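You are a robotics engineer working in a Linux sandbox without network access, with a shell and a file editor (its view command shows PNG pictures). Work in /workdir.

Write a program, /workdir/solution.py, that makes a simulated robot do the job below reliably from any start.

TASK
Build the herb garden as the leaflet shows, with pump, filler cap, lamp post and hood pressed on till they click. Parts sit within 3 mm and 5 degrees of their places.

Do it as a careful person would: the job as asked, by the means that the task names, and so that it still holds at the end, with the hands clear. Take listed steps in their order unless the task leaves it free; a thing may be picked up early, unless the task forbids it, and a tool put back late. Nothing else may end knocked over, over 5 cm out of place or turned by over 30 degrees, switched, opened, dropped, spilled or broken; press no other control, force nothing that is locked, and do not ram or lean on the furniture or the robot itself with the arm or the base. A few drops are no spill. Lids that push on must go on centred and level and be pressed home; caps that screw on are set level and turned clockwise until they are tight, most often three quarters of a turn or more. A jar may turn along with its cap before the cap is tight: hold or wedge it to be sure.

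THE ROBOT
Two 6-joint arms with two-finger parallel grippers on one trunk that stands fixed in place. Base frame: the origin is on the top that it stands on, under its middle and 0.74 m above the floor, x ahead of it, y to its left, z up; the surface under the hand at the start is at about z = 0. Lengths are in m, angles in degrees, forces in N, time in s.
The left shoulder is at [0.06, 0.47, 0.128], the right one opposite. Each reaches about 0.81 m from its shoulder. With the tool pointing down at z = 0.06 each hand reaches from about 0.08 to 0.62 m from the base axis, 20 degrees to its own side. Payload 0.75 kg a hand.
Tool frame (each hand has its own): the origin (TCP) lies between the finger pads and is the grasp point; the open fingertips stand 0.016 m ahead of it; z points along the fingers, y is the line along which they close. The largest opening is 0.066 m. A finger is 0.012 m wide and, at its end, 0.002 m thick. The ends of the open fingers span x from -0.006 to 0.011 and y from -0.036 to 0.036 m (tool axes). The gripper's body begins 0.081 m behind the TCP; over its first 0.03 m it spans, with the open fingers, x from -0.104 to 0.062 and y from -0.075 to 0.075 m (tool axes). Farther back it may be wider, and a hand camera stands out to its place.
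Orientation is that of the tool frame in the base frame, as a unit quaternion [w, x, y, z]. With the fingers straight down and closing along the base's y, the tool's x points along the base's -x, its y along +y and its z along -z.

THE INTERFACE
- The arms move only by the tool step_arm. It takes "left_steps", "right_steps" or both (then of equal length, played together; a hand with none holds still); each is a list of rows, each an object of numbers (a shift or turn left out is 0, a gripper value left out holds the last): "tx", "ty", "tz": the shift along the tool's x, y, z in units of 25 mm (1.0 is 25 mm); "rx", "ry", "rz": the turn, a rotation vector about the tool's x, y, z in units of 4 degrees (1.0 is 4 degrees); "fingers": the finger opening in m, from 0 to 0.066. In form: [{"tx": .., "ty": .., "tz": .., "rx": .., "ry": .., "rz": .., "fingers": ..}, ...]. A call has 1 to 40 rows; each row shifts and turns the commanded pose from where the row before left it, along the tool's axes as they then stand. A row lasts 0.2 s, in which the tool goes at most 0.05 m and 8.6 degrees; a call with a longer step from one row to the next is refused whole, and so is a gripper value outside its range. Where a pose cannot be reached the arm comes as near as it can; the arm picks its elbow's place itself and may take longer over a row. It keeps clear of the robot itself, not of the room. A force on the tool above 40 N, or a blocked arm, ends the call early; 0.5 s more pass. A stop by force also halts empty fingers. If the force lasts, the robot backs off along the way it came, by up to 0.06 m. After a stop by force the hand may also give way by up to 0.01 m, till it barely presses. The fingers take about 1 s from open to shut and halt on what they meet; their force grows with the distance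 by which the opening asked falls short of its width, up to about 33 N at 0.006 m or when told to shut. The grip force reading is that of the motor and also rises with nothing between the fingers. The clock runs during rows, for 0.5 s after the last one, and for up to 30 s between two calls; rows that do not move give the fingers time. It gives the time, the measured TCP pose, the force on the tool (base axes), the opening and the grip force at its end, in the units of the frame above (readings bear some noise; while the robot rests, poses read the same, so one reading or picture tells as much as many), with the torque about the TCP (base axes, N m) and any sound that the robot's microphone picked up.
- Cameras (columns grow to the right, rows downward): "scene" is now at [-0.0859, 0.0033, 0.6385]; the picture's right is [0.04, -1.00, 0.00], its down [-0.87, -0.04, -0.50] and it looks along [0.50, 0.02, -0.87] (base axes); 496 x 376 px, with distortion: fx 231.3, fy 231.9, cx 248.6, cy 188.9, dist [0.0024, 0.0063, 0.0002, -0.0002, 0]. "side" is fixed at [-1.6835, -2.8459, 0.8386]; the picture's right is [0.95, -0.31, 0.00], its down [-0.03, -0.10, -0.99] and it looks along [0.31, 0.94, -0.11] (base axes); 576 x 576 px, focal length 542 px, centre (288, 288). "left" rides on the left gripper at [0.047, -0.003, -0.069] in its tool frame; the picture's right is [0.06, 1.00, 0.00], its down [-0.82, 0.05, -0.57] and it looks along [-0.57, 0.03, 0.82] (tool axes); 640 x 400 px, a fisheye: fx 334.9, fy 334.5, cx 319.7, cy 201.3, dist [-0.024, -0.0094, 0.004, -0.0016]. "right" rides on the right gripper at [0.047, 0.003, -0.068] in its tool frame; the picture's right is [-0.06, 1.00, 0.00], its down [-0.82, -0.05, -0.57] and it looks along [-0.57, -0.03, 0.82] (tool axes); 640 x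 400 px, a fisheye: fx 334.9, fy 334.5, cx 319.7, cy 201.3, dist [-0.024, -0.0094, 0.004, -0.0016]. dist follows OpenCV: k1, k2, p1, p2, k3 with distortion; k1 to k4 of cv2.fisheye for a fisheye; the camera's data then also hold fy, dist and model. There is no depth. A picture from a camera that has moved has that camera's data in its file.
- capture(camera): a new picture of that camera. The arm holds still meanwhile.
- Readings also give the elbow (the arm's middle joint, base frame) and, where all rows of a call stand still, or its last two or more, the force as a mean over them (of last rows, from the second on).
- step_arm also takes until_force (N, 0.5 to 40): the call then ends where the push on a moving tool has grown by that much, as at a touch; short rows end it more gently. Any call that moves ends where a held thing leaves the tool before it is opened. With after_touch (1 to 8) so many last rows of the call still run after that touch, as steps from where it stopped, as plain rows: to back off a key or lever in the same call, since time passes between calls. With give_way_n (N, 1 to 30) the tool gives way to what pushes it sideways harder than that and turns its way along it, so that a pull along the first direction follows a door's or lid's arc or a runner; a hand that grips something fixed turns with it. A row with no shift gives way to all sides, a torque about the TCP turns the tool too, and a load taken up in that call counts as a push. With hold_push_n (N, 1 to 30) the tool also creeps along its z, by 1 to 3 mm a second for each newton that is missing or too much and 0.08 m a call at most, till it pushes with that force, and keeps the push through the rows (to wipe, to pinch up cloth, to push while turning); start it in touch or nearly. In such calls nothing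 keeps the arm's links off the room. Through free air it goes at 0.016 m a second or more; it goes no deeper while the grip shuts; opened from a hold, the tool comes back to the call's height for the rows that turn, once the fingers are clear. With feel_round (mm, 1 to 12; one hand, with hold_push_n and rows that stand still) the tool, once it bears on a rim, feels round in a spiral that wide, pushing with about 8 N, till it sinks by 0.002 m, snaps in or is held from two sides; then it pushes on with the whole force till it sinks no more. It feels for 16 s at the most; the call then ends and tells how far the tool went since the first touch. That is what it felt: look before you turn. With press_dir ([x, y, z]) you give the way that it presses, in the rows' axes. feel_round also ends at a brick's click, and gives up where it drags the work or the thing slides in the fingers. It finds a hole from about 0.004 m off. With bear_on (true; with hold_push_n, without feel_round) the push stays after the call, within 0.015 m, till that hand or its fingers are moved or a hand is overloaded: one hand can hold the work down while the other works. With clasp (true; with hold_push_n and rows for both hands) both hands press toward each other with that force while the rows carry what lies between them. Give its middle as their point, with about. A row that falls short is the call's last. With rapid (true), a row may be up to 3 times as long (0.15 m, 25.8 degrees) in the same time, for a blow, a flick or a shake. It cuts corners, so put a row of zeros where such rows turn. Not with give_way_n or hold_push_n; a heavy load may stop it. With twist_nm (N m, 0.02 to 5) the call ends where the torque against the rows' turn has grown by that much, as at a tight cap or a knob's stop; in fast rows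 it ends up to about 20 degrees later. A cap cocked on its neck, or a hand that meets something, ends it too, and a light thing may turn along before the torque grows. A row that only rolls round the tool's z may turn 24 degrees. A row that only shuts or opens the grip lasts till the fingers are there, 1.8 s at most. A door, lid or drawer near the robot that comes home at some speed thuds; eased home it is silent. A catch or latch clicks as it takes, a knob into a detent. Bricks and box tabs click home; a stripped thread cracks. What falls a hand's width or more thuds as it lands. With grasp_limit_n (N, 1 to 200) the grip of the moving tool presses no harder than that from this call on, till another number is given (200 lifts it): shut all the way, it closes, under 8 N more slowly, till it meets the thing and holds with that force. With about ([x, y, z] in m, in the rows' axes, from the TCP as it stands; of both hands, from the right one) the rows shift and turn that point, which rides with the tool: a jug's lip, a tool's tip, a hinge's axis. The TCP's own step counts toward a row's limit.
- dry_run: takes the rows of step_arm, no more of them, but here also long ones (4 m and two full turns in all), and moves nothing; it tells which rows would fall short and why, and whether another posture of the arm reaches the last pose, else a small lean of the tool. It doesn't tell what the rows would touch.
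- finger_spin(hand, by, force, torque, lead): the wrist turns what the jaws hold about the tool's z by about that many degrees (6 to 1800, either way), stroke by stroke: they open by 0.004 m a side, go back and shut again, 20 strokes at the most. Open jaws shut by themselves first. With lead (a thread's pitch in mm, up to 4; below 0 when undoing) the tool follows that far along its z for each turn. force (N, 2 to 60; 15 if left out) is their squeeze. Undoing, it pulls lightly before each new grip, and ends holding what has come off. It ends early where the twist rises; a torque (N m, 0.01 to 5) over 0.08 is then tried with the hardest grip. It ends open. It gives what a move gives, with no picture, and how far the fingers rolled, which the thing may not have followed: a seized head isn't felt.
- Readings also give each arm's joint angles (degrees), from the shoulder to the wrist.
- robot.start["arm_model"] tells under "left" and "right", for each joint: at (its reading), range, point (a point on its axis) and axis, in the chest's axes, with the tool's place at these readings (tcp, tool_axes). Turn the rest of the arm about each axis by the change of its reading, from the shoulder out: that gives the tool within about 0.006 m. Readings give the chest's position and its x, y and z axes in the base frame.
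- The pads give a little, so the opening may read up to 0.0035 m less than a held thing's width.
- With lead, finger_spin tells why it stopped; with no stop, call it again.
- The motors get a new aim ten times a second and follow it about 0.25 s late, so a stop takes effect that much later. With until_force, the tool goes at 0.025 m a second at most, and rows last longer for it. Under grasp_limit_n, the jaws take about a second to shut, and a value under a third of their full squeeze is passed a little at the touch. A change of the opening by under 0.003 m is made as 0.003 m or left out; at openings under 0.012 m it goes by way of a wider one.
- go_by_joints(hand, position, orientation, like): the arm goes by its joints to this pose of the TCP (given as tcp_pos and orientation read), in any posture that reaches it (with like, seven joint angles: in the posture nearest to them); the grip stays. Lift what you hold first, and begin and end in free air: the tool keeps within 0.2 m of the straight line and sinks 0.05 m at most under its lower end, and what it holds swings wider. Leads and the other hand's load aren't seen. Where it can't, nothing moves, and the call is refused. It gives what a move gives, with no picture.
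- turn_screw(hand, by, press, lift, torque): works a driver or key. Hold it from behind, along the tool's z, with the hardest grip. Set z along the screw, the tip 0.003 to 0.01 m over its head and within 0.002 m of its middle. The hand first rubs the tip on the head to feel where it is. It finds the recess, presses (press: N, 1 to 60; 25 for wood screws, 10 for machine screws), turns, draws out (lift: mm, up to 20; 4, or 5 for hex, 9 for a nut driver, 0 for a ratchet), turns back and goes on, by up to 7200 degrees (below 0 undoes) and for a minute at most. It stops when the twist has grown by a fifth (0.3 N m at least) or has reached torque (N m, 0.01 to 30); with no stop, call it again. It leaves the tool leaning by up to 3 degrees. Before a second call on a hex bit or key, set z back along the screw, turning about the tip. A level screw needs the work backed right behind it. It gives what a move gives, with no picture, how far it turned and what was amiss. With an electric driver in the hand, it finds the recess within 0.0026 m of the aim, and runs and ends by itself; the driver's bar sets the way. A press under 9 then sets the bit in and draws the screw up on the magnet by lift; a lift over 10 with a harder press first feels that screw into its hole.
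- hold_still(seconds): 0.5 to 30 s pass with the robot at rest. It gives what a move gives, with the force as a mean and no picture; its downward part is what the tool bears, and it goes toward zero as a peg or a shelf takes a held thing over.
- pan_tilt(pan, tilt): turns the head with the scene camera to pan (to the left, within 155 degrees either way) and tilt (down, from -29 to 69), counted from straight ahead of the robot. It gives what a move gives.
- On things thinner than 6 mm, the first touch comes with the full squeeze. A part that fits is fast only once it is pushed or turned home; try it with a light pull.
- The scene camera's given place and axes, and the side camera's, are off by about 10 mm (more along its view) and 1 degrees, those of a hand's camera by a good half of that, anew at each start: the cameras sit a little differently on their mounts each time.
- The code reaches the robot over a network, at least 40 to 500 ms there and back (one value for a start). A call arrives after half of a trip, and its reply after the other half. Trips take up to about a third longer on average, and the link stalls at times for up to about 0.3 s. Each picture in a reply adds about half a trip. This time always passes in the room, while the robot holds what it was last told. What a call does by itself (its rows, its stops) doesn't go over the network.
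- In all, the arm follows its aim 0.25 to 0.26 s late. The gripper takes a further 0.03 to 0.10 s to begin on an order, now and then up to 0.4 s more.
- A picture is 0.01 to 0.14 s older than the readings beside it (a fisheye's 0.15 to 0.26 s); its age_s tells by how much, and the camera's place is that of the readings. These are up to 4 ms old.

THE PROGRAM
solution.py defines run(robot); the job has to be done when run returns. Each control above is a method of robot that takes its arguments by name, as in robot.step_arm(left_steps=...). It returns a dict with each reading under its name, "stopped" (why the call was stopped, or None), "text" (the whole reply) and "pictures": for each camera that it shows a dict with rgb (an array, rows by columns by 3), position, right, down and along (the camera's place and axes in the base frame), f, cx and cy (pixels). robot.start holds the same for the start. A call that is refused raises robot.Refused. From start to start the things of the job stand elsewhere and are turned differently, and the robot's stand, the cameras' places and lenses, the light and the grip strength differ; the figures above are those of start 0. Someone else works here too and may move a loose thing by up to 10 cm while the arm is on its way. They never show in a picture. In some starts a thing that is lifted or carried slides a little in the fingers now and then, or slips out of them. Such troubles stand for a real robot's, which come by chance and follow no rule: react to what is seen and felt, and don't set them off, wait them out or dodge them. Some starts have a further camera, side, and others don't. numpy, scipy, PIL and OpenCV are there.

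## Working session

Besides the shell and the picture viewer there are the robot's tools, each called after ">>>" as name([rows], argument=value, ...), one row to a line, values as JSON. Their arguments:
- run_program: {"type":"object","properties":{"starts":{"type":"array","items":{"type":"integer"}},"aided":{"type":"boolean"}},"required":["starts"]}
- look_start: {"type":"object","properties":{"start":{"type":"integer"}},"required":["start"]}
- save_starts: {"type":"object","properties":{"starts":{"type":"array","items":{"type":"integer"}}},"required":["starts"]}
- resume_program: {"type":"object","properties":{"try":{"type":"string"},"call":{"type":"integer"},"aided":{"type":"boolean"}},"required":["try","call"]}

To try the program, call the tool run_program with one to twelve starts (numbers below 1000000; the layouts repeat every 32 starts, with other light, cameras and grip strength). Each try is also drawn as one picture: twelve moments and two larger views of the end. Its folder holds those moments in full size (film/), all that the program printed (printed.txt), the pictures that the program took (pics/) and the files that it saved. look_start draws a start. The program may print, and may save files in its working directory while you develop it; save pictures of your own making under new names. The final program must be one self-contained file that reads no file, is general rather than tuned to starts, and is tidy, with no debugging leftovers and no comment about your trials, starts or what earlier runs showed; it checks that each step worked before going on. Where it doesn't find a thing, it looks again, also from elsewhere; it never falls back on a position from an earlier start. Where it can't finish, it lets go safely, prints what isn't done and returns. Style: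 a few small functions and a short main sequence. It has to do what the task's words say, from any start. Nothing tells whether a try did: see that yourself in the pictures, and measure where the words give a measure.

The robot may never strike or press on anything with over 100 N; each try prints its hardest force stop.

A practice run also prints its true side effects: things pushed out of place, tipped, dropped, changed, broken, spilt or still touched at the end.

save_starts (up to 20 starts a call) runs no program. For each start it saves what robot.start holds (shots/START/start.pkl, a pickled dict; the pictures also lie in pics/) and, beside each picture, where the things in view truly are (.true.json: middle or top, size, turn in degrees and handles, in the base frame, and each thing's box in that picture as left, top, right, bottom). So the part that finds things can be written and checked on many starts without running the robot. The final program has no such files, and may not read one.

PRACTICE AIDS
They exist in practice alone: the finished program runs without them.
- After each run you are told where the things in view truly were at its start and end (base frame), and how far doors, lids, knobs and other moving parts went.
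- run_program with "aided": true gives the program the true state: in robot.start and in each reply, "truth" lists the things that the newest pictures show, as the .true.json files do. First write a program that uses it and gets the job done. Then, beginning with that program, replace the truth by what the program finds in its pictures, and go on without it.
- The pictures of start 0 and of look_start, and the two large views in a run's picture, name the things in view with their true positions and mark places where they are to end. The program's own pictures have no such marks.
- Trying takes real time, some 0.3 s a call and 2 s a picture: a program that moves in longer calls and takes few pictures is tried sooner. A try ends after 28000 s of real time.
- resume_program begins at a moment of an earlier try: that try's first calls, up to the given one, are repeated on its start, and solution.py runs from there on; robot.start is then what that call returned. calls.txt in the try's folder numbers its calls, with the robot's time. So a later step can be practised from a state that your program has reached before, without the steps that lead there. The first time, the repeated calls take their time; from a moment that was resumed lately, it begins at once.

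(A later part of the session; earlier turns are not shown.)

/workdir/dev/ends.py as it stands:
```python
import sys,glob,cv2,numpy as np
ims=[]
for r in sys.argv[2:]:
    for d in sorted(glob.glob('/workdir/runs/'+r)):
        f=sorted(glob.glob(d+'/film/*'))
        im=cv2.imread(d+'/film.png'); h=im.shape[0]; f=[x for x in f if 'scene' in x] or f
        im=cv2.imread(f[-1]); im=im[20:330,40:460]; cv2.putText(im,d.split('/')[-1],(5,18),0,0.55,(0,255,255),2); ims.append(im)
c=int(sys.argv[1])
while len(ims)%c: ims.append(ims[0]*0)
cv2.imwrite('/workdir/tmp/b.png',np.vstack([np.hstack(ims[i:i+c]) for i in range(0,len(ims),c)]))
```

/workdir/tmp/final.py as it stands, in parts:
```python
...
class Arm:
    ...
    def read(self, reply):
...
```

```bash
cd /workdir; cat src/g_find.py; cat dev/final.py
```

```text
# ---------------------------------------------------------------- finding things

DARK, GREEN, RED, PALE = 1, 2, 3, 4
CELL = 0.004


def white_of(views):
    """The colour that this camera gives to grey."""
    pixels = np.vstack([view.image[::4, ::4][view.clear[::4, ::4] > 0] for view in views])
    level = pixels.mean(1)
    pixels = pixels[(level > np.median(level)) & (np.ptp(pixels, axis=1) < 0.25 * level) & (pixels.max(1) < 245)]
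    return np.median(pixels / pixels.mean(1, keepdims=True), 0).astype(np.float32)


def tints_of(view, white):
    """Marks the pixels that have the colour of a part."""
    r, g, b = cv2.split(cv2.blur(view.image, (3, 3)) / white)
    top = np.maximum(np.maximum(r, g), b) + 1
    level = np.percentile(top[::4, ::4][view.clear[::4, ::4] > 0], 60)
    tints = np.zeros(top.shape, np.uint8)
    tints[(g - b) - 1.2 * (r - g) > 0.06 * top] = PALE
    tints[top < level * (0.6 - 0.45 * np.maximum(r - b, 0) / top)] = DARK
    tints[g - np.maximum(r, b) > 0.18 * top + 4] = GREEN
    tints[r - np.maximum(g, b) > 0.45 * top + 8] = RED
    return tints


def agreement(points, views, screens=()):
    """For each tint and point, how well the views agree that the point has this tint."""
    votes = np.zeros((5, len(points)), np.float32)
    for view in views:
        near = np.flatnonzero(np.linalg.norm(points - view.eye, axis=1) < 0.5)
        uv = view.project(points[near])
        tint, seen = sample(view.tints, uv, cv2.INTER_NEAREST), view.shows(uv)
        plain = np.flatnonzero(seen & (tint == 0))
        for screen in screens:
            back = inverse(screen.pose)
            seen[plain] &= ~screen.shape.hides(apply(back, view.eye), apply(back, points[near[plain]]))
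        votes[tint[seen], near[seen]] += 1
    return votes / (votes + votes[0] + 0.6)


class Hull:
    """The cells of space that look like a part from all sides, apart from those of the known things."""

    def __init__(self, views, things, low, high):
        self.low = np.array(low) - 16 * CELL
        size = ((np.array(high) - self.low) / (2 * CELL)).astype(int) + 8
        coarse = np.indices(size - 16).reshape(3, -1).T + 8
        likely = np.zeros(size, bool)
        likely[tuple(coarse.T)] = agreement(self.low + (2 * coarse + 0.5) * CELL, views)[1:].max(0) > 0.5
        self.cells = np.argwhere(likely.repeat(2, 0).repeat(2, 1).repeat(2, 2))
        self.size = 2 * size
        self.values = np.ones((5, len(self.cells)))
        for thing in things:
            self.clear(thing, 0.012 if thing.kind in ('fixed', 'leaflet') else 0.0 if thing.kind == 'board' else 0.005)
        screens = [thing for thing in things if thing.kind in ('tank', 'board')]
        self.values = np.clip(3 * agreement(self.points, views, screens) - 1.6, 0, 1)
        self.keep(self.values[1:].max(0) > 0)

    @property
    def points(self):
        return self.low + self.cells * CELL

    def keep(self, chosen):
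        self.cells, self.values = self.cells[chosen], self.values[:, chosen]

    def clear(self, thing, margin):
        self.keep(thing.shape.distance(apply(inverse(thing.pose), self.points)) > margin)

    def lump(self, tint):
        """The middle of the thickest lump of a tint and how full the space round it is."""
        grid = np.zeros(self.size, np.float32)
        grid[tuple(self.cells.T)] = self.values[tint]
        fullness = gaussian_filter(grid, 2.5, truncate=2.5)[tuple(self.cells.T)] * (self.values[tint] > 0.3)
        return (self.points[np.argmax(fullness)], fullness.max()) if len(fullness) else (np.zeros(3), 0.0)

    def placings(self, kind, spot):
        """The poses of a part near this spot in which it best fills the hull, each with its score."""
        tint, probes, turns = template(kind)
        origin = np.round((spot - self.low) / CELL).astype(int) - 24
        local = self.cells - origin
        inside = ((local >= 0) & (local < 49)).all(1)
        grid = np.zeros((49, 49, 49), np.float32)
        grid[tuple(local[inside].T)] = self.values[tint, inside]
        centres = np.argwhere(grid > 0.3)
        centres = centres[np.linalg.norm(centres - 24, axis=1) < 5.5]
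        strides, flat = np.array([49 * 49, 49, 1]), grid.ravel()
        best = []
        for R, offsets in zip(turns, probes):
            values = flat[(centres @ strides)[:, None] + offsets @ strides]
            scores = values[:, :PROBES].mean(1) - 0.7 * values[:, PROBES:].mean(1)
            best.append((scores.max(), pose(self.low + (origin + centres[scores.argmax()]) * CELL, R)))
        best.sort(key=lambda item: -item[0])
        return [(score, T @ pose(-Thing(kind, T).centre)) for score, T in best[:40]]


PROBES = 80
TINTS = {'pot': DARK, 'plug': DARK, 'pump': DARK, 'cap': GREEN, 'float': RED, 'dome': PALE}


@lru_cache(None)
def template(kind):
    """A part's tint, and for many turns of it the cells that lie within it and just outside it."""
    part = Thing(kind, np.eye(4))
    points = np.random.default_rng(0).uniform(-1, 1, (60000, 3)) * (part.radius + 0.007)
    depth = part.shape.distance(points + part.centre)
    points = np.vstack([points[depth < -0.001][:PROBES], points[(depth > 0.003) & (depth < 0.007)][:PROBES]])
    turns = [(turn(Z, bearing) @ turn(X, tilt) @ turn(Z, roll))[:3, :3] for tilt in range(0, 181, 18)
             for bearing in np.linspace(0, 360, 1 + int(22 * math.sin(math.radians(tilt))), endpoint=False)
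             for roll in (range(0, 180, 22) if kind == 'pump' else [0])]
    return TINTS[kind], [np.round(points @ R.T / CELL).astype(int) for R in turns], turns


def merit(found):
    return (found.share - 0.3) * found.count


def look_alikes(kind, T):
    """The poses in which a part has nearly the same outline as in this one."""
    if kind == 'pump':
        centre, turns = 0.017 * Z, Rotation.create_group('O').as_matrix()
        turns = [R for R in turns if R[:, 1].sum() > 0]
    else:
        centre, turns = 0.015 * Z if kind == 'dome' else Thing(kind, T).centre, [np.eye(3), spin(0, 180)]
    return [T @ pose(centre, R) @ pose(-centre) for R in turns]


def best_views(views, point, count, things=()):
    """The views that show this point from nearest."""
    points = point + 0.012 * np.vstack([X, Y, -X, -Y]) + 0.005 * Z
    screens = [thing for thing in things if thing.kind in ('tank', 'leaflet')]
    showing = [view for view in views if in_sight(view, points, screens).sum() > 2]
    return sorted(showing, key=lambda view: np.linalg.norm(view.eye - point))[:count]


def fit_part(kind, guess, views, others, shifts=4, turns=12, reaches=(8, 5, 3, 2)):
    """Fits a part to the views; shifts and turns tell how far off the guess may be, in base axes about its middle."""
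    covariance = carried(doubt(shifts, turns), pose(Thing(kind, guess).centre, guess[:3, :3].T))
    return fit(SHAPES[kind], guess, views, covariance, reaches, others)


# Parts with the same outline either way round: the turn between the two ways, the face with a hollow, and rings across that.
HOLLOWS = {'cap': (shift(z=0.014) @ turn(X, 180), -Z, [circle(radius, 0) for radius in (4, 9, 13, 16)]),
           'deck': (turn(Z, 180), Z, [circle(radius, 12, -43) for radius in (1, 4, 8, 11)])}


def right_way_round(kind, T, views, others):
    """This pose of a part, or the one with the same outline if that has the hollow where the views show it."""
    if kind not in HOLLOWS:
        return T
    over, face, rings = HOLLOWS[kind]

    def hollowness(T):
        points = apply(T, rings)
        shades = [np.log(1 + sample(view.image, view.project(points))) for view in views
                  if angle(view.eye - points[0, 0], T[:3, :3] @ face) < 63
                  and in_sight(view, np.vstack(points), [Thing(kind, T), *others]).all()]
        return sum(min(np.abs(np.diff(shade, axis=0)).mean() - 0.08, 0.08) for shade in shades)

    return max(T, T @ over, key=hollowness)


def levelled(T, z):
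    return shift(T[0, 3], T[1, 3], z) @ turn(Z, heading(T[:3, 0]))


def search(kind, groups, views, others=(), blur=5, keep=8, tilt=0.5):
    """The fits of a large, flat thing, best first, out of groups of poses that each share one turn."""
    shape, maps, starts = SHAPES[kind], [view.edge_maps(blur) for view in views], []
    for poses in groups:
        back = inverse(np.mean(poses, 0))
        support, shown = sum((np.array(edge_support(view, edge_map, shape.seen_from(apply(back, view.eye)), poses))
                              for view, edge_map in zip(views, maps)), np.zeros((2, len(poses))))
        score = support / (shown + 0.3)
        starts += [(score[k], poses[k]) for k in np.argsort(-score)[:2]]
    starts.sort(key=lambda start: -start[0])
    reaches = blur, blur // 2 + 2, 3, 2, 2
    fits = [fit_part(kind, T, views, others, (10, 10, 3), (tilt, tilt, 4), reaches) for _, T in starts[:keep]]
    return sorted(fits, key=lambda found: -found.share * found.count ** 0.3)


def level_poses(xs, ys, z, yaws):
    places = np.array([shift(x, y, z) for x in xs for y in ys])
    return [places @ turn(Z, yaw) for yaw in yaws]


def room_below(kind, T, things):
    """How far a part at this pose floats over what could bear it; below zero if it is sunk into it."""
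    points = apply(T, SHAPES[kind].skin)
    return min([points[:, 2].min()] + [thing.shape.distance(apply(inverse(thing.pose), points)).min()
                                       for thing in things if thing.kind in ('board', 'tank', 'deck')])


def dropped(kind, poses, things):
    """The poses let down onto what would bear the part, leaving out those with nothing close below them."""
    falls = ((shift(z=-drop) @ T for drop in np.arange(-0.012, 0.026, 0.002)) for T in poses)
    landed = (next((T for T in fall if room_below(kind, T, things) < 0), None) for fall in falls)
    return [T for T in landed if T is not None]


def at_rest(kind, T):
    """The poses in which a part would stand, or lie along its present bearing, with its middle where it is."""
    part, bearing = Thing(kind, T), heading(T[:3, 2])
    if kind == 'pump':
        turns = [turn(Z, yaw) for yaw in range(0, 180, 20)]
    else:
        turns = [turn(Z, bearing + back) @ turn(Y, tilt) for back, tilt in zip((0, 180), (0, 180))]
        turns += [turn(Z, bearing + back) @ turn(Y, HANDLING[kind].rests[-1]) for back in (0, 180)]
    return [pose(part.middle) @ R @ pose(-part.centre) for R in turns]


def overlaps(part, things):
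    return any(np.linalg.norm(thing.middle - part.middle) < 0.015 for thing in things
               if thing.kind == part.kind or thing.kind in TINTS and thing.middle[2] < 0.06)


def best_fit(kind, guesses, views, others, reach):
    """The best fit of a part from these guesses, and from the poses that look like the best of them."""
    def worth(found):
        return merit(found) - 1e5 * max(0, -0.003 - room_below(kind, found.pose, others))

    found = max((fit_part(kind, T, views, others, reaches=(reach, 7, 5, 3)) for T in guesses), key=worth)
    if found.share < 0.25:
        return found
    guesses = look_alikes(kind, found.pose) + dropped(kind, at_rest(kind, found.pose)[:4 * (kind != 'pump')], others)
    found = max((fit_part(kind, T, views, others, 3, 8, (6, 4, 3, 2)) for T in guesses), key=worth)
    return fit_part(kind, right_way_round(kind, found.pose, views, others), views, others, 2, 5, (3, 2))


def part_at(hull, spot, kinds, views, things):
    """The part of one of these kinds that the lump at this spot turns out to be, or None."""
    placings = {kind: hull.placings(kind, spot) for kind in kinds}
    shapely = max(found[0][0] for found in placings.values())
    views, best = best_views(views, spot, 5, things), (None, Fit(None, None, 0, 0))
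    for tried, reach in ((slice(3), 9), (slice(3, 40, 2), 14)):
        for kind, found in placings.items():
            guesses = dropped(kind, [T for _, T in found[tried]] + at_rest(kind, found[0][1]), things)
            if found[0][0] > max(0.15, shapely - 0.3) and guesses:
                fitted = best_fit(kind, guesses, views, things, reach)
                best = max(best, (kind, fitted), key=lambda item: merit(item[1]))
                note('cand', kind, reach, spot * 1000, found[0][0], fitted.share, fitted.count, angle(fitted.pose[:3, 2], Z))
        if best[1].share > 0.68 or shapely < 0.65:
            break
    part = best[1].share > 0.5 and Thing(best[0], best[1].pose)
    return part if part and not overlaps(part, things) else None


def dark_spots(views, things, low, high, heights):
    """The places where something small and dark lies flat, apart from the known things; the plainest first."""
    xs, ys, spots = np.arange(low[0], high[0], CELL), np.arange(low[1], high[1], CELL), []
    for z in heights:
        grid = np.stack(np.meshgrid(xs, ys, z), -1).reshape(-1, 3)
        dark = agreement(grid, views)[DARK].reshape(len(ys), len(xs))
        plain = gaussian_filter(dark, 1.5) - gaussian_filter(dark, 5)
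        peaks = ((plain == maximum_filter(plain, 9)) & (plain > 0.1)).ravel()
        spots += [(value, spot) for value, spot in zip(plain.ravel()[peaks], grid[peaks]) if all(
            thing.shape.distance(apply(inverse(thing.pose), spot)) > (thing.kind != 'board') * 0.008 for thing in things)]
    return [spot for _, spot in sorted(spots, key=lambda item: -item[0])]


def post_in(views, things, low, high):
    """The post, lying or else leaning, found by its black tenon, or None."""
    lying, leaning = ((0.01, 0.03), (86, 90, 94), [0]), ((0.01, 0.03, 0.07, 0.11, 0.14), range(54, 127, 4), [0, 90])
    for heights, tilts, rolls in (lying, leaning):
        for spot in dark_spots(views, things, low, high, heights)[:12]:
            groups = [[pose(spot - 0.002 * Z) @ turn(Z, yaw) @ turn(Y, tilt) @ turn(Z, roll) @ shift(z=-0.0125) for tilt in tilts]
                      for yaw in range(0, 360, 3) for roll in rolls]
            found = search('post', groups, best_views(views, spot, 4, things), things, 15, 3, 2)[0]
            found = fit_part('post', found.pose, best_views(views, Thing('post', found.pose).middle, 8, things), things)
            note('post?', spot * 1000, found.share, found.count)
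            if found.share > 0.55 and found.count > 400:
                return Thing('post', found.pose)
    return None


def hood_in(hull, views, things):
    """The hood, found by its long green stripe, or None."""
    points = hull.points[hull.values[GREEN] > 0.3]
    if len(points) < 30:
        return None
    pairs = points[np.random.default_rng(0).integers(len(points), size=(300, 2))]
    lines = [points[np.linalg.norm(np.cross(points - a, unit(b - a)), axis=1) < 0.01] for a, b in pairs if (a != b).any()]
    stripe = max(lines, key=lambda line: len(np.unique(np.round(np.linalg.norm(line - line[0], axis=1) / 0.01))))
    along = np.linalg.svd(stripe - stripe.mean(0), full_matrices=False)[2][0]
    spans = (stripe - stripe.mean(0)) @ along
    middle = stripe.mean(0) + along * (spans.min() + spans.max()) / 2
    places = [middle - drop * Z + slide * along for drop in (0, 0.006, 0.012) for slide in (-0.01, 0, 0.01)]
    for tilts in (range(-20, 21, 5), range(-100, 101, 5)):
        groups = [[frame(place, Z - along[2] * along, way * along) @ turn(Y, tilt) @ shift(0.076, 0, -0.015) for place in places]
                  for way in (1, -1) for tilt in tilts]
        found = search('hood', groups, best_views(views, middle, 4, things), things, 11, 4, 3)[0]
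        found = fit_part('hood', found.pose, best_views(views, middle, 8, things), things, 3, 3)
        if found.share > 0.45:
            return Thing('hood', found.pose)
    return None


def parts_in(views, things, wanted, low, high):
    """Those of the wanted parts (a list of kinds) that the views show within this box of space."""
    hull, wanted, known = Hull(views, things, low, high), list(wanted), list(things)

    def accept(part):
        if part:
            known.append(part)
            wanted.remove(part.kind)
            hull.clear(part, 0.009)

    if 'hood' in wanted:
        accept(hood_in(hull, views, known))
    for tint in (RED, GREEN, PALE, DARK):
        for _ in range(60):
            kinds = [kind for kind in TINTS if TINTS[kind] == tint and kind in wanted]
            spot, fullness = hull.lump(tint)
            if fullness < 0.15 or not kinds:
                break
            part = part_at(hull, spot, kinds, views, known)
            accept(part)
            hull.keep(np.linalg.norm(hull.points - spot, axis=1) > (0.01 if part else 0.028))
    if 'post' in wanted:
        accept(post_in(views, known, low, high))
    return known[len(things):]


def deck_in(views, things, low, high):
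    """The deck within this box of space, lying level or else leaning on the tank, in a list; empty if it is not there."""
    low, high = np.maximum(low, (0.1, -0.3, 0)), np.minimum(high, (0.6, 0.3, 1))
    xs, ys = np.arange(low[0], high[0], 0.012), np.arange(low[1], high[1], 0.012)
    near = best_views(views, np.r_[(low + high)[:2] / 2, 0.1], 3)
    if not (near and len(xs) and len(ys)):
        return []
    heights = np.arange(0.03, 0.11, 0.012)
    places = np.array([shift(x, y, z) for x in xs for y in ys if abs(y) < 0.13 for z in heights] or [shift()])
    leaning = (places @ turn(Z, yaw) @ turn(Y, tilt) for yaw in range(-16, 17, 4) for tilt in range(-70, 71, 7))
    for groups, tilt in ((level_poses(xs, ys, BOARD_TOP, range(-88, 92, 4)), 0.5), (leaning, 4)):
        found = search('deck', groups, near, things, 17, 6, tilt)[0]
        found = fit_part('deck', found.pose, best_views(views, Thing('deck', found.pose).middle, 6, things), things, 3, 2)
        note('deck?', found.share, found.count, mm(found.pose))
        if found.share > 0.55:
            return [Thing('deck', right_way_round('deck', found.pose, views, things))]
    return []
# builds the tidy solution.py from src/
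import glob,re,ast,builtins
src=''.join(open(f).read() for f in sorted(glob.glob('/workdir/src/[a-z]_*.py')))
lines=[l for l in src.split('\n') if not re.match(r'\s*(if [^:]*: )?(note|review)\(',l)]
out='\n'.join(lines); tree=ast.parse(out)
names={n.id for n in ast.walk(tree) if isinstance(n,ast.Name) and isinstance(n.ctx,ast.Load)}
attrs={n.attr for n in ast.walk(tree) if isinstance(n,ast.Attribute) and isinstance(n.ctx,ast.Load)}
defs={n.id for n in ast.walk(tree) if isinstance(n,ast.Name) and not isinstance(n.ctx,ast.Load)}|{n.name for n in ast.walk(tree) if isinstance(n,(ast.FunctionDef,ast.ClassDef,ast.ExceptHandler))}|{n.arg for n in ast.walk(tree) if isinstance(n,ast.arg)}|{(a.asname or a.name) for n in ast.walk(tree) if isinstance(n,(ast.Import,ast.ImportFrom)) for a in n.names}
print('undefined',names-defs-set(dir(builtins))); print('unused',defs-names-attrs-{'_','run','__init__'})
print('long',[(i+1,len(l)) for i,l in enumerate(lines) if len(l)>130])
open('/workdir/tmp/final.py','w').write(out); print(len(lines),'lines')
```

```bash
cd /workdir; python dev/final.py; cp tmp/final.py solution.py; python -c "import ast;ast.parse(open('solution.py').read())"; grep -nE "note\(|review\(|open\(|pickle|truth" solution.py; du -sh runs; df -h /workdir | tail -1
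```

```text
undefined set()
unused {None}
long []
1910 lines
4.6G	runs
/dev/vda        252G  6.2G   75G   8% /
```

>>> run_program(starts=[152,153,154,155,156,157,158,159,160,161,162,163])

```text
start 152: the program ran to its end; ended at 1239 s after 658 calls; force stops 0; side effects: none; picture: runs/026_start152/film.png
truly, at the start (base frame, m): level float middle [0.411, 0.299, 0.06], turned -90.0 degrees; pot deck middle [0.44, -0.001, 0.033], turned -90.0 degrees; net pot middle [0.236, 0.219, 0.042], turned -90.0 degrees; seed plug middle [0.232, 0.361, 0.045], turned 133.0 degrees; seedling dome middle [0.223, -0.211, 0.036], turned -90.0 degrees; net pot middle [0.355, 0.214, 0.042], turned -44.0 degrees; seed plug middle [0.333, 0.462, 0.013], turned 3.0 degrees; seedling dome middle [0.305, -0.211, 0.036], turned -90.0 degrees; net pot middle [0.456, 0.223, 0.042], turned -117.0 degrees; seed plug middle [0.206, 0.284, 0.045], turned -140.0 degrees; seedling dome middle [0.387, -0.211, 0.036], turned -90.0 degrees; net pot middle [0.3, 0.375, 0.042], turned 160.0 degrees; seed plug middle [0.256, 0.472, 0.013], turned -164.0 degrees; seedling dome middle [0.481, -0.207, 0.036], turned -8.0 degrees; water pump middle [0.424, 0.375, 0.031], turned -67.0 degrees; filler cap middle [0.479, 0.297, 0.023], turned 156.0 degrees
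truly, at the end (base frame, m): level float middle [0.213, -0.001, 0.066], turned -65.0 degrees; pot deck middle [0.256, 0.0, 0.1], turned -90.0 degrees; net pot middle [0.256, -0.119, 0.081], turned 0.0 degrees; seed plug middle [0.255, -0.057, 0.088], turned 60.0 degrees; seedling dome middle [0.256, 0.117, 0.115], turned -94.0 degrees; net pot middle [0.256, -0.056, 0.081], turned 29.0 degrees; seed plug middle [0.255, 0.056, 0.088], turned -178.0 degrees; seedling dome middle [0.257, 0.057, 0.115], turned -117.0 degrees; net pot middle [0.256, 0.057, 0.081], turned -173.0 degrees; seed plug middle [0.256, -0.118, 0.088], turned 105.0 degrees; seedling dome middle [0.256, -0.056, 0.115], turned -159.0 degrees; net pot middle [0.256, 0.118, 0.081], turned 32.0 degrees; seed plug middle [0.256, 0.118, 0.088], turned 15.0 degrees; seedling dome middle [0.256, -0.119, 0.115], turned 59.0 degrees; filler cap middle [0.256, 0.0, 0.113], turned -56.0 degrees; lamp post middle [0.332, -0.001, 0.191], turned 90.0 degrees
Trying again: the left arm was stopped on its way
Trying again: the pump is not to be seen where it was
Trying again: the left arm was stopped on its way
Trying again: the left arm was stopped on its way
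The herb garden is built.

start 153: the program ran to its end; ended at 1222 s after 630 calls; force stops 0; side effects: none; picture: runs/026_start153/film.png
truly, at the start (base frame, m): level float middle [0.411, 0.299, 0.06], turned -90.0 degrees; pot deck middle [0.44, -0.001, 0.033], turned -90.0 degrees; net pot middle [0.257, 0.24, 0.042], turned -86.0 degrees; seed plug middle [0.429, 0.407, 0.045], turned 57.0 degrees; seedling dome middle [0.223, -0.211, 0.036], turned -90.0 degrees; net pot middle [0.216, 0.311, 0.042], turned -121.0 degrees; seed plug middle [0.367, 0.377, 0.045], turned 8.0 degrees; seedling dome middle [0.296, -0.204, 0.036], turned -70.0 degrees; net pot middle [0.321, 0.219, 0.042], turned -90.0 degrees; seed plug middle [0.492, 0.374, 0.045], turned 108.0 degrees; seedling dome middle [0.387, -0.211, 0.036], turned -90.0 degrees; net pot middle [0.49, 0.261, 0.042], turned 164.0 degrees; seed plug middle [0.37, 0.426, 0.045], turned 117.0 degrees; seedling dome middle [0.469, -0.211, 0.036], turned -90.0 degrees; water pump middle [0.304, 0.372, 0.031], turned 88.0 degrees; filler cap middle [0.399, 0.237, 0.023], turned -65.0 degrees
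truly, at the end (base frame, m): level float middle [0.212, 0.0, 0.066], turned -61.0 degrees; pot deck middle [0.255, 0.0, 0.1], turned -90.0 degrees; net pot middle [0.255, -0.056, 0.081], turned 87.0 degrees; seed plug middle [0.253, 0.117, 0.088], turned -92.0 degrees; seedling dome middle [0.256, 0.055, 0.115], turned -90.0 degrees; net pot middle [0.256, 0.056, 0.081], turned -15.0 degrees; seed plug middle [0.256, -0.119, 0.088], turned -150.0 degrees; seedling dome middle [0.254, 0.116, 0.115], turned -99.0 degrees; net pot middle [0.256, -0.119, 0.081], turned -14.0 degrees; seed plug middle [0.256, -0.056, 0.088], turned 74.0 degrees; seedling dome middle [0.256, -0.056, 0.115], turned 22.0 degrees; net pot middle [0.254, 0.116, 0.081], turned -166.0 degrees; seed plug middle [0.257, 0.056, 0.088], turned 80.0 degrees; seedling dome middle [0.255, -0.12, 0.115], turned -18.0 degrees; filler cap middle [0.255, 0.0, 0.113], turned -55.0 degrees; lamp post middle [0.331, 0.0, 0.191], turned 91.0 degrees
The herb garden is built.

start 154: the program ran to its end; ended at 1182 s after 608 calls; force stops 0; side effects: none; picture: runs/026_start154/film.png
truly, at the start (base frame, m): level float middle [0.411, 0.299, 0.06], turned -90.0 degrees; pot deck middle [0.44, -0.001, 0.033], turned -90.0 degrees; net pot middle [0.202, 0.2, 0.042], turned -98.0 degrees; seed plug middle [0.358, 0.462, 0.013], turned -1.0 degrees; seedling dome middle [0.233, -0.223, 0.036], turned -92.0 degrees; net pot middle [0.093, 0.285, 0.026], turned -7.0 degrees; seed plug middle [0.261, 0.4, 0.045], turned -31.0 degrees; seedling dome middle [0.305, -0.211, 0.036], turned -90.0 degrees; net pot middle [0.331, 0.215, 0.042], turned 124.0 degrees; seed plug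 middle [0.433, 0.416, 0.045], turned 149.0 degrees; seedling dome middle [0.387, -0.211, 0.036], turned -90.0 degrees; net pot middle [0.315, 0.315, 0.042], turned -84.0 degrees; seed plug middle [0.459, 0.34, 0.045], turned 137.0 degrees; seedling dome middle [0.469, -0.211, 0.036], turned -90.0 degrees; water pump middle [0.2, 0.354, 0.031], turned -126.0 degrees; filler cap middle [0.482, 0.244, 0.023], turned -17.0 degrees
truly, at the end (base frame, m): level float middle [0.213, -0.001, 0.066], turned -68.0 degrees; pot deck middle [0.256, -0.001, 0.1], turned -90.0 degrees; net pot middle [0.256, -0.119, 0.081], turned -60.0 degrees; seed plug middle [0.255, 0.117, 0.088], turned 115.0 degrees; seedling dome middle [0.256, 0.055, 0.115], turned -138.0 degrees; net pot middle [0.255, 0.116, 0.081], turned -30.0 degrees; seed plug middle [0.256, -0.057, 0.088], turned 62.0 degrees; seedling dome middle [0.256, 0.116, 0.115], turned -153.0 degrees; net pot middle [0.256, -0.058, 0.081], turned 171.0 degrees; seed plug middle [0.256, 0.055, 0.088], turned 30.0 degrees; seedling dome middle [0.256, -0.058, 0.115], turned 18.0 degrees; net pot middle [0.256, 0.055, 0.081], turned -55.0 degrees; seed plug middle [0.256, -0.118, 0.088], turned 159.0 degrees; seedling dome middle [0.257, -0.119, 0.115], turned -30.0 degrees; filler cap middle [0.256, -0.001, 0.113], turned -32.0 degrees; lamp post middle [0.332, -0.001, 0.191], turned 89.0 degrees
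The herb garden is built.

start 155: the program ran to its end; ended at 1062 s after 558 calls; force stops 0; side effects: none; picture: runs/026_start155/film.png
truly, at the start (base frame, m): level float middle [0.411, 0.299, 0.06], turned -90.0 degrees; pot deck middle [0.44, -0.001, 0.033], turned -90.0 degrees; net pot middle [0.236, 0.219, 0.042], turned -90.0 degrees; seed plug middle [0.453, 0.428, 0.045], turned -168.0 degrees; seedling dome middle [0.223, -0.211, 0.036], turned -90.0 degrees; net pot middle [0.286, 0.388, 0.042], turned -177.0 degrees; seed plug middle [0.542, 0.343, 0.013], turned 92.0 degrees; seedling dome middle [0.305, -0.211, 0.036], turned -90.0 degrees; net pot middle [0.28, 0.325, 0.042], turned 88.0 degrees; seed plug middle [0.504, 0.402, 0.045], turned 19.0 degrees; seedling dome middle [0.387, -0.211, 0.036], turned -90.0 degrees; net pot middle [0.19, 0.298, 0.042], turned -14.0 degrees; seed plug middle [0.386, 0.37, 0.045], turned 178.0 degrees; seedling dome middle [0.469, -0.211, 0.036], turned -90.0 degrees; water pump middle [0.411, 0.191, 0.031], turned -162.0 degrees; filler cap middle [0.349, 0.221, 0.023], turned -148.0 degrees
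truly, at the end (base frame, m): level float middle [0.213, -0.002, 0.066], turned -69.0 degrees; pot deck middle [0.257, -0.001, 0.1], turned -90.0 degrees; net pot middle [0.257, -0.119, 0.081], turned -31.0 degrees; seed plug middle [0.256, 0.054, 0.088], turned 76.0 degrees; seedling dome middle [0.256, 0.118, 0.115], turned -112.0 degrees; net pot middle [0.256, 0.117, 0.081], turned 109.0 degrees; seed plug middle [0.255, 0.118, 0.088], turned -29.0 degrees; seedling dome middle [0.257, 0.054, 0.115], turned -160.0 degrees; net pot middle [0.257, 0.054, 0.081], turned 105.0 degrees; seed plug middle [0.257, -0.057, 0.088], turned -11.0 degrees; seedling dome middle [0.257, -0.057, 0.115], turned 68.0 degrees; net pot middle [0.257, -0.057, 0.081], turned 126.0 degrees; seed plug middle [0.257, -0.119, 0.088], turned -132.0 degrees; seedling dome middle [0.257, -0.119, 0.115], turned -14.0 degrees; filler cap middle [0.257, -0.001, 0.113], turned 170.0 degrees; lamp post middle [0.332, -0.001, 0.191], turned 90.0 degrees
The herb garden is built.

start 156: the program ran to its end; ended at 1151 s after 610 calls; force stops 0; side effects: none; picture: runs/026_start156/film.png
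truly, at the start (base frame, m): level float middle [0.411, 0.299, 0.06], turned -90.0 degrees; pot deck middle [0.44, -0.001, 0.033], turned -90.0 degrees; net pot middle [0.398, 0.209, 0.042], turned -158.0 degrees; seed plug middle [0.453, 0.463, 0.013], turned 178.0 degrees; seedling dome middle [0.169, -0.307, 0.03], turned 177.0 degrees; net pot middle [0.222, 0.518, 0.026], turned -7.0 degrees; seed plug middle [0.325, 0.367, 0.045], turned -60.0 degrees; seedling dome middle [0.283, -0.367, 0.036], turned 50.0 degrees; net pot middle [0.208, 0.286, 0.042], turned 92.0 degrees; seed plug middle [0.335, 0.316, 0.045], turned -172.0 degrees; seedling dome middle [0.299, -0.209, 0.036], turned -93.0 degrees; net pot middle [0.316, 0.212, 0.042], turned 104.0 degrees; seed plug middle [0.453, 0.27, 0.045], turned -83.0 degrees; seedling dome middle [0.469, -0.211, 0.036], turned -90.0 degrees; water pump middle [0.32, 0.452, 0.019], turned -178.0 degrees; filler cap middle [0.55, 0.339, 0.007], turned -170.0 degrees
truly, at the end (base frame, m): pot deck middle [0.256, 0.0, 0.1], turned -90.0 degrees; net pot middle [0.256, -0.056, 0.081], turned -110.0 degrees; seed plug middle [0.255, 0.118, 0.088], turned 65.0 degrees; seedling dome middle [0.256, -0.117, 0.115], turned 118.0 degrees; net pot middle [0.256, 0.117, 0.081], turned -45.0 degrees; seed plug middle [0.255, 0.056, 0.088], turned 165.0 degrees; seedling dome middle [0.256, -0.057, 0.115], turned -157.0 degrees; net pot middle [0.256, 0.055, 0.081], turned -161.0 degrees; seed plug middle [0.255, -0.057, 0.088], turned 46.0 degrees; seedling dome middle [0.256, 0.117, 0.115], turned -149.0 degrees; net pot middle [0.256, -0.117, 0.081], turned 90.0 degrees; seed plug middle [0.256, -0.118, 0.088],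 turned -41.0 degrees; seedling dome middle [0.255, 0.055, 0.115], turned -67.0 degrees; filler cap middle [0.256, 0.0, 0.113], turned -93.0 degrees; lamp post middle [0.331, 0.001, 0.191], turned 91.0 degrees; lamp hood middle [0.287, 0.0, 0.31], turned -90.0 degrees
The herb garden is built.

start 157: the program ran to its end; ended at 1421 s after 654 calls; force stops 0; side effects: none; picture: runs/026_start157/film.png
truly, at the start (base frame, m): level float middle [0.411, 0.299, 0.06], turned -90.0 degrees; pot deck middle [0.44, -0.001, 0.033], turned -90.0 degrees; net pot middle [0.223, 0.529, 0.026], turned 104.0 degrees; seed plug middle [0.469, 0.204, 0.045], turned -70.0 degrees; seedling dome middle [0.211, -0.211, 0.036], turned -124.0 degrees; net pot middle [0.224, 0.363, 0.042], turned -21.0 degrees; seed plug middle [0.5, 0.426, 0.045], turned -31.0 degrees; seedling dome middle [0.305, -0.211, 0.036], turned -90.0 degrees; net pot middle [0.431, 0.377, 0.042], turned 114.0 degrees; seed plug middle [0.316, 0.381, 0.045], turned -21.0 degrees; seedling dome middle [0.381, -0.2, 0.036], turned -179.0 degrees; net pot middle [0.329, 0.315, 0.042], turned -103.0 degrees; seed plug middle [0.293, 0.475, 0.013], turned 6.0 degrees; seedling dome middle [0.469, -0.211, 0.036], turned -90.0 degrees; water pump middle [0.331, 0.231, 0.031], turned -49.0 degrees; filler cap middle [0.494, 0.317, 0.023], turned -90.0 degrees
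truly, at the end (base frame, m): level float middle [0.213, -0.001, 0.066], turned -69.0 degrees; pot deck middle [0.257, -0.001, 0.1], turned -90.0 degrees; net pot middle [0.256, 0.117, 0.081], turned -120.0 degrees; seed plug middle [0.256, -0.118, 0.088], turned -54.0 degrees; seedling dome middle [0.256, 0.117, 0.115], turned 170.0 degrees; net pot middle [0.256, -0.057, 0.081], turned 49.0 degrees; seed plug middle [0.255, 0.055, 0.088], turned -116.0 degrees; seedling dome middle [0.256, 0.055, 0.115], turned -73.0 degrees; net pot middle [0.256, 0.055, 0.081], turned 31.0 degrees; seed plug middle [0.256, -0.056, 0.088], turned 48.0 degrees; seedling dome middle [0.256, -0.057, 0.115], turned 128.0 degrees; net pot middle [0.256, -0.119, 0.081], turned 116.0 degrees; seed plug middle [0.256, 0.117, 0.088], turned -164.0 degrees; seedling dome middle [0.256, -0.12, 0.115], turned -16.0 degrees; filler cap middle [0.257, -0.001, 0.113], turned 47.0 degrees; lamp post middle [0.332, -0.001, 0.191], turned 90.0 degrees
Trying again: the deck is not to be seen where it was
Trying again: the left arm was stopped on its way
Trying again: the plug is not to be seen where it was
The herb garden is built.

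start 158: the program ran to its end; ended at 998 s after 527 calls; force stops 0; side effects: none; picture: runs/026_start158/film.png
truly, at the start (base frame, m): level float middle [0.411, 0.299, 0.06], turned -90.0 degrees; pot deck middle [0.44, -0.001, 0.033], turned -90.0 degrees; net pot middle [0.253, 0.323, 0.042], turned -4.0 degrees; seed plug middle [0.196, 0.357, 0.045], turned 81.0 degrees; seedling dome middle [0.223, -0.211, 0.036], turned -90.0 degrees; net pot middle [0.37, 0.228, 0.042], turned 76.0 degrees; seed plug middle [0.191, 0.297, 0.045], turned -17.0 degrees; seedling dome middle [0.305, -0.211, 0.036], turned -90.0 degrees; net pot middle [0.442, 0.194, 0.042], turned -102.0 degrees; seed plug middle [0.269, 0.41, 0.045], turned 98.0 degrees; seedling dome middle [0.387, -0.211, 0.036], turned -90.0 degrees; net pot middle [0.342, 0.319, 0.042], turned 148.0 degrees; seed plug middle [0.405, 0.397, 0.045], turned 136.0 degrees; seedling dome middle [0.488, -0.207, 0.036], turned -178.0 degrees; water pump middle [0.498, 0.322, 0.031], turned 41.0 degrees; filler cap middle [0.474, 0.259, 0.023], turned -90.0 degrees
truly, at the end (base frame, m): level float middle [0.213, 0.0, 0.066], turned -56.0 degrees; pot deck middle [0.255, 0.001, 0.1], turned -90.0 degrees; net pot middle [0.255, 0.056, 0.081], turned -60.0 degrees; seed plug middle [0.255, -0.057, 0.088], turned -112.0 degrees; seedling dome middle [0.255, 0.117, 0.115], turned -107.0 degrees; net pot middle [0.256, -0.056, 0.081], turned 151.0 degrees; seed plug middle [0.256, -0.118, 0.088], turned -156.0 degrees; seedling dome middle [0.255, 0.055, 0.115], turned -141.0 degrees; net pot middle [0.256, -0.118, 0.081], turned -167.0 degrees; seed plug middle [0.255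, 0.056, 0.088], turned 4.0 degrees; seedling dome middle [0.256, -0.057, 0.115], turned -115.0 degrees; net pot middle [0.256, 0.118, 0.081], turned 53.0 degrees; seed plug middle [0.255, 0.117, 0.088], turned 103.0 degrees; seedling dome middle [0.256, -0.119, 0.115], turned -167.0 degrees; filler cap middle [0.255, 0.001, 0.113], turned 88.0 degrees; lamp post middle [0.331, 0.001, 0.191], turned 90.0 degrees
The herb garden is built.

start 159: the program ran to its end; ended at 1239 s after 626 calls; force stops 0; side effects: none; picture: runs/026_start159/film.png
truly, at the start (base frame, m): level float middle [0.411, 0.299, 0.06], turned -90.0 degrees; pot deck middle [0.44, -0.001, 0.033], turned -90.0 degrees; net pot middle [0.159, 0.264, 0.019], turned 99.0 degrees; seed plug middle [0.493, 0.256, 0.045], turned -92.0 degrees; seedling dome middle [0.223, -0.211, 0.036], turned -90.0 degrees; net pot middle [0.275, 0.46, 0.02], turned 146.0 degrees; seed plug middle [0.487, 0.428, 0.045], turned -16.0 degrees; seedling dome middle [0.305, -0.211, 0.036], turned -90.0 degrees; net pot middle [0.331, 0.224, 0.042], turned 162.0 degrees; seed plug middle [0.463, 0.205, 0.045], turned 133.0 degrees; seedling dome middle [0.387, -0.211, 0.036], turned -90.0 degrees; net pot middle [0.411, 0.382, 0.042], turned 177.0 degrees; seed plug middle [0.364, 0.474, 0.013], turned 178.0 degrees; seedling dome middle [0.469, -0.211, 0.036], turned -90.0 degrees; water pump middle [0.467, 0.324, 0.031], turned 12.0 degrees; filler cap middle [0.285, 0.362, 0.023], turned 60.0 degrees
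truly, at the end (base frame, m): pot deck middle [0.256, -0.001, 0.1], turned -90.0 degrees; net pot middle [0.257, 0.056, 0.081], turned 166.0 degrees; seed plug middle [0.256, -0.057, 0.088], turned -112.0 degrees; seedling dome middle [0.257, 0.117, 0.115], turned -155.0 degrees; net pot middle [0.257, 0.117, 0.081], turned -109.0 degrees; seed plug middle [0.257, 0.056, 0.088], turned 153.0 degrees; seedling dome middle [0.257, 0.056, 0.115], turned -150.0 degrees; net pot middle [0.256, -0.119, 0.081], turned -119.0 degrees; seed plug middle [0.256, -0.118, 0.088], turned 30.0 degrees; seedling dome middle [0.255, -0.058, 0.115], turned 64.0 degrees; net pot middle [0.255, -0.057, 0.081], turned -145.0 degrees; seed plug middle [0.256, 0.115, 0.088], turned 71.0 degrees; seedling dome middle [0.256, -0.12, 0.115], turned -15.0 degrees; filler cap middle [0.256, -0.001, 0.113], turned 12.0 degrees; lamp post middle [0.333, -0.001, 0.191], turned 90.0 degrees; lamp hood middle [0.288, -0.002, 0.31], turned -90.0 degrees
The herb garden is built.

start 160: the program ran to its end; ended at 1311 s after 656 calls; force stops 0; side effects: none; picture: runs/026_start160/film.png
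truly, at the start (base frame, m): level float middle [0.411, 0.299, 0.06], turned -90.0 degrees; pot deck middle [0.44, -0.001, 0.033], turned -90.0 degrees; net pot middle [0.236, 0.219, 0.042], turned -90.0 degrees; seed plug middle [0.242, 0.466, 0.013], turned 163.0 degrees; seedling dome middle [0.223, -0.211, 0.036], turned -90.0 degrees; net pot middle [0.094, 0.288, 0.026], turned 91.0 degrees; seed plug middle [0.192, 0.462, 0.013], turned 164.0 degrees; seedling dome middle [0.305, -0.211, 0.036], turned -90.0 degrees; net pot middle [0.295, 0.412, 0.042], turned -103.0 degrees; seed plug middle [0.379, 0.405, 0.045], turned 23.0 degrees; seedling dome middle [0.387, -0.211, 0.036], turned -90.0 degrees; net pot middle [0.281, 0.334, 0.042], turned 30.0 degrees; seed plug middle [0.548, 0.385, 0.013], turned -91.0 degrees; seedling dome middle [0.469, -0.211, 0.036], turned -90.0 degrees; water pump middle [0.478, 0.315, 0.031], turned -88.0 degrees; filler cap middle [0.405, 0.243, 0.023], turned 123.0 degrees
truly, at the end (base frame, m): level float middle [0.213, -0.001, 0.066], turned -75.0 degrees; pot deck middle [0.255, 0.0, 0.1], turned -90.0 degrees; net pot middle [0.255, -0.119, 0.081], turned -45.0 degrees; seed plug middle [0.256, 0.055, 0.088], turned -1.0 degrees; seedling dome middle [0.257, 0.117, 0.115], turned -114.0 degrees; net pot middle [0.256, 0.117, 0.081], turned -25.0 degrees; seed plug middle [0.257, 0.117, 0.088], turned -150.0 degrees; seedling dome middle [0.256, 0.055, 0.115], turned -132.0 degrees; net pot middle [0.255, 0.055, 0.081], turned 165.0 degrees; seed plug middle [0.255, -0.12, 0.088], turned 60.0 degrees; seedling dome middle [0.256, -0.057, 0.115], turned 80.0 degrees; net pot middle [0.255, -0.056, 0.081],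 turned -122.0 degrees; seed plug middle [0.256, -0.056, 0.088], turned -62.0 degrees; seedling dome middle [0.255, -0.12, 0.115], turned -72.0 degrees; water pump middle [0.271, -0.001, 0.045], turned 90.0 degrees; filler cap middle [0.255, 0.0, 0.113], turned -99.0 degrees
Trying again: the pot is not to be seen where it was
The herb garden is built.

start 161: the program ran to its end; ended at 1198 s after 627 calls; force stops 0; side effects: none; picture: runs/026_start161/film.png
truly, at the start (base frame, m): level float middle [0.411, 0.299, 0.06], turned -90.0 degrees; pot deck middle [0.44, -0.001, 0.033], turned -90.0 degrees; net pot middle [0.235, 0.201, 0.042], turned -134.0 degrees; seed plug middle [0.358, 0.403, 0.045], turned 4.0 degrees; seedling dome middle [0.223, -0.211, 0.036], turned -90.0 degrees; net pot middle [0.212, 0.333, 0.042], turned -58.0 degrees; seed plug middle [0.44, 0.362, 0.045], turned -102.0 degrees; seedling dome middle [0.305, -0.211, 0.036], turned -90.0 degrees; net pot middle [0.321, 0.219, 0.042], turned -90.0 degrees; seed plug middle [0.504, 0.388, 0.045], turned 65.0 degrees; seedling dome middle [0.387, -0.211, 0.036], turned -90.0 degrees; net pot middle [0.196, 0.42, 0.042], turned -38.0 degrees; seed plug middle [0.466, 0.27, 0.045], turned 167.0 degrees; seedling dome middle [0.469, -0.211, 0.036], turned -90.0 degrees; water pump middle [0.495, 0.334, 0.031], turned -114.0 degrees; filler cap middle [0.252, 0.438, 0.018], turned 153.0 degrees
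truly, at the end (base frame, m): pot deck middle [0.255, -0.001, 0.1], turned -90.0 degrees; net pot middle [0.255, -0.118, 0.081], turned -119.0 degrees; seed plug middle [0.256, 0.055, 0.088], turned -126.0 degrees; seedling dome middle [0.255, 0.116, 0.115], turned -87.0 degrees; net pot middle [0.255, 0.056, 0.081], turned 29.0 degrees; seed plug middle [0.257, -0.057, 0.088], turned -74.0 degrees; seedling dome middle [0.255, 0.055, 0.115], turned -123.0 degrees; net pot middle [0.256, -0.056, 0.081], turned -43.0 degrees; seed plug middle [0.255, 0.117, 0.088], turned -111.0 degrees; seedling dome middle [0.256, -0.056, 0.115], turned 6.0 degrees; net pot middle [0.255, 0.117, 0.081], turned -173.0 degrees; seed plug middle [0.254, -0.118, 0.088], turned -155.0 degrees; seedling dome middle [0.256, -0.119, 0.115], turned -57.0 degrees; filler cap middle [0.255, -0.001, 0.113], turned 56.0 degrees; lamp post middle [0.332, -0.001, 0.191], turned 89.0 degrees; lamp hood middle [0.287, -0.001, 0.31], turned -90.0 degrees
The herb garden is built.

start 162: the program ran to its end; ended at 1048 s after 559 calls; force stops 0; side effects: none; picture: runs/026_start162/film.png
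truly, at the start (base frame, m): level float middle [0.411, 0.299, 0.06], turned -90.0 degrees; pot deck middle [0.44, -0.001, 0.033], turned -90.0 degrees; net pot middle [0.252, 0.229, 0.042], turned 5.0 degrees; seed plug middle [0.216, 0.409, 0.045], turned -136.0 degrees; seedling dome middle [0.191, -0.216, 0.036], turned 72.0 degrees; net pot middle [0.236, 0.299, 0.042], turned -90.0 degrees; seed plug middle [0.464, 0.326, 0.045], turned 149.0 degrees; seedling dome middle [0.305, -0.211, 0.036], turned -90.0 degrees; net pot middle [0.321, 0.219, 0.042], turned -90.0 degrees; seed plug middle [0.29, 0.382, 0.045], turned 57.0 degrees; seedling dome middle [0.387, -0.211, 0.036], turned -90.0 degrees; net pot middle [0.31, 0.295, 0.042], turned 85.0 degrees; seed plug middle [0.443, 0.409, 0.045], turned -93.0 degrees; seedling dome middle [0.469, -0.211, 0.036], turned -90.0 degrees; water pump middle [0.385, 0.222, 0.031], turned -172.0 degrees; filler cap middle [0.515, 0.268, 0.018], turned 139.0 degrees
truly, at the end (base frame, m): level float middle [0.213, -0.001, 0.066], turned -60.0 degrees; pot deck middle [0.256, -0.001, 0.1], turned -90.0 degrees; net pot middle [0.256, -0.056, 0.081], turned 24.0 degrees; seed plug middle [0.255, 0.055, 0.088], turned -52.0 degrees; seedling dome middle [0.256, 0.056, 0.115], turned -70.0 degrees; net pot middle [0.256, 0.056, 0.081], turned -112.0 degrees; seed plug middle [0.255, -0.118, 0.088], turned -172.0 degrees; seedling dome middle [0.256, 0.117, 0.115], turned -162.0 degrees; net pot middle [0.256, -0.119, 0.081], turned -2.0 degrees; seed plug middle [0.256, -0.057, 0.088], turned -142.0 degrees; seedling dome middle [0.256, -0.056, 0.115], turned 17.0 degrees; net pot middle [0.256, 0.117, 0.081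], turned 55.0 degrees; seed plug middle [0.256, 0.118, 0.088], turned 158.0 degrees; seedling dome middle [0.256, -0.12, 0.115], turned -13.0 degrees; filler cap middle [0.256, -0.001, 0.113], turned 125.0 degrees; lamp post middle [0.332, -0.001, 0.191], turned 90.0 degrees
The herb garden is built.

start 163: the program ran to its end; ended at 1070 s after 557 calls; force stops 0; side effects: none; picture: runs/026_start163/film.png
truly, at the start (base frame, m): level float middle [0.411, 0.299, 0.06], turned -90.0 degrees; pot deck middle [0.44, -0.001, 0.033], turned -90.0 degrees; net pot middle [0.318, 0.215, 0.042], turned 84.0 degrees; seed plug middle [0.248, 0.309, 0.045], turned 120.0 degrees; seedling dome middle [0.223, -0.211, 0.036], turned -90.0 degrees; net pot middle [0.276, 0.455, 0.019], turned 179.0 degrees; seed plug middle [0.362, 0.319, 0.045], turned 142.0 degrees; seedling dome middle [0.305, -0.211, 0.036], turned -90.0 degrees; net pot middle [0.479, 0.198, 0.042], turned 86.0 degrees; seed plug middle [0.193, 0.369, 0.045], turned 39.0 degrees; seedling dome middle [0.387, -0.211, 0.036], turned -90.0 degrees; net pot middle [0.5, 0.382, 0.042], turned 78.0 degrees; seed plug middle [0.441, 0.379, 0.045], turned -90.0 degrees; seedling dome middle [0.469, -0.211, 0.036], turned -90.0 degrees; water pump middle [0.423, 0.237, 0.031], turned 92.0 degrees; filler cap middle [0.367, 0.398, 0.023], turned 31.0 degrees
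truly, at the end (base frame, m): level float middle [0.213, -0.001, 0.066], turned -63.0 degrees; pot deck middle [0.255, 0.0, 0.1], turned -90.0 degrees; net pot middle [0.256, -0.118, 0.081], turned 136.0 degrees; seed plug middle [0.256, -0.117, 0.088], turned -153.0 degrees; seedling dome middle [0.255, 0.118, 0.115], turned -114.0 degrees; net pot middle [0.255, 0.118, 0.081], turned -77.0 degrees; seed plug middle [0.255, -0.055, 0.088], turned -128.0 degrees; seedling dome middle [0.255, 0.056, 0.115], turned -157.0 degrees; net pot middle [0.255, -0.056, 0.081], turned 11.0 degrees; seed plug middle [0.256, 0.056, 0.088], turned 69.0 degrees; seedling dome middle [0.255, -0.057, 0.115], turned 52.0 degrees; net pot middle [0.256, 0.056, 0.081], turned -2.0 degrees; seed plug middle [0.254, 0.118, 0.088], turned -148.0 degrees; seedling dome middle [0.256, -0.118, 0.115], turned -85.0 degrees; water pump middle [0.271, 0.0, 0.045], turned -90.0 degrees; filler cap middle [0.255, 0.0, 0.113], turned 27.0 degrees
The herb garden is built.
```

```bash
cd /workdir; cp solution.py tmp/solution_026.py; python dev/ends.py 4 '026_*'; ls runs/026_start152 runs/026_start152/film; grep -vE "^[0-9]+ [0-9.]+ s (step_arm|capture|pan_tilt)$" runs/026_start152/calls.txt | head; grep -vE "^[0-9]+ [0-9.]+ s (step_arm|capture|pan_tilt)$" runs/026_start157/calls.txt | head; cat runs/026_start152/printed.txt; grep -h "stopped\|STOP" runs/02[45]_*/log.txt | cut -c1-200 | sed -E 's/^ *[0-9]+ +[0-9.]+ //' | sed -E 's/[0-9.]+/N/g' | sort | uniq -c | sort -rn | head
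```

```text
runs/026_start152:
calls.txt
film
film.png
pics
printed.txt
solution.py

runs/026_start152/film:
00_0s.png
01_34s.png
02_77s.png
03_116s.png
04_196s.png
05_279s.png
06_440s.png
07_613s.png
08_802s.png
09_945s.png
10_1106s.png
11_1239s.png
Trying again: the left arm was stopped on its way
Trying again: the pump is not to be seen where it was
Trying again: the left arm was stopped on its way
Trying again: the left arm was stopped on its way
The herb garden is built.
      5    >> step_arm {} stopped in row N (left hand): the held thing left the tool; the commanded pose is now the measured one
      2 TROUBLE the left arm was stopped on its way
      2    >> step_arm {} stopped in row N (right hand): the held thing left the tool; the commanded pose is now the measured one
      2    >> step_arm {} heard: thud | stopped in row N (left hand): the held thing left the tool; the commanded pose is now the measured one
      1 lower N [-N  N  N] [-N   N  N] stopped in row N (left hand): the held thing left the tool; 
```

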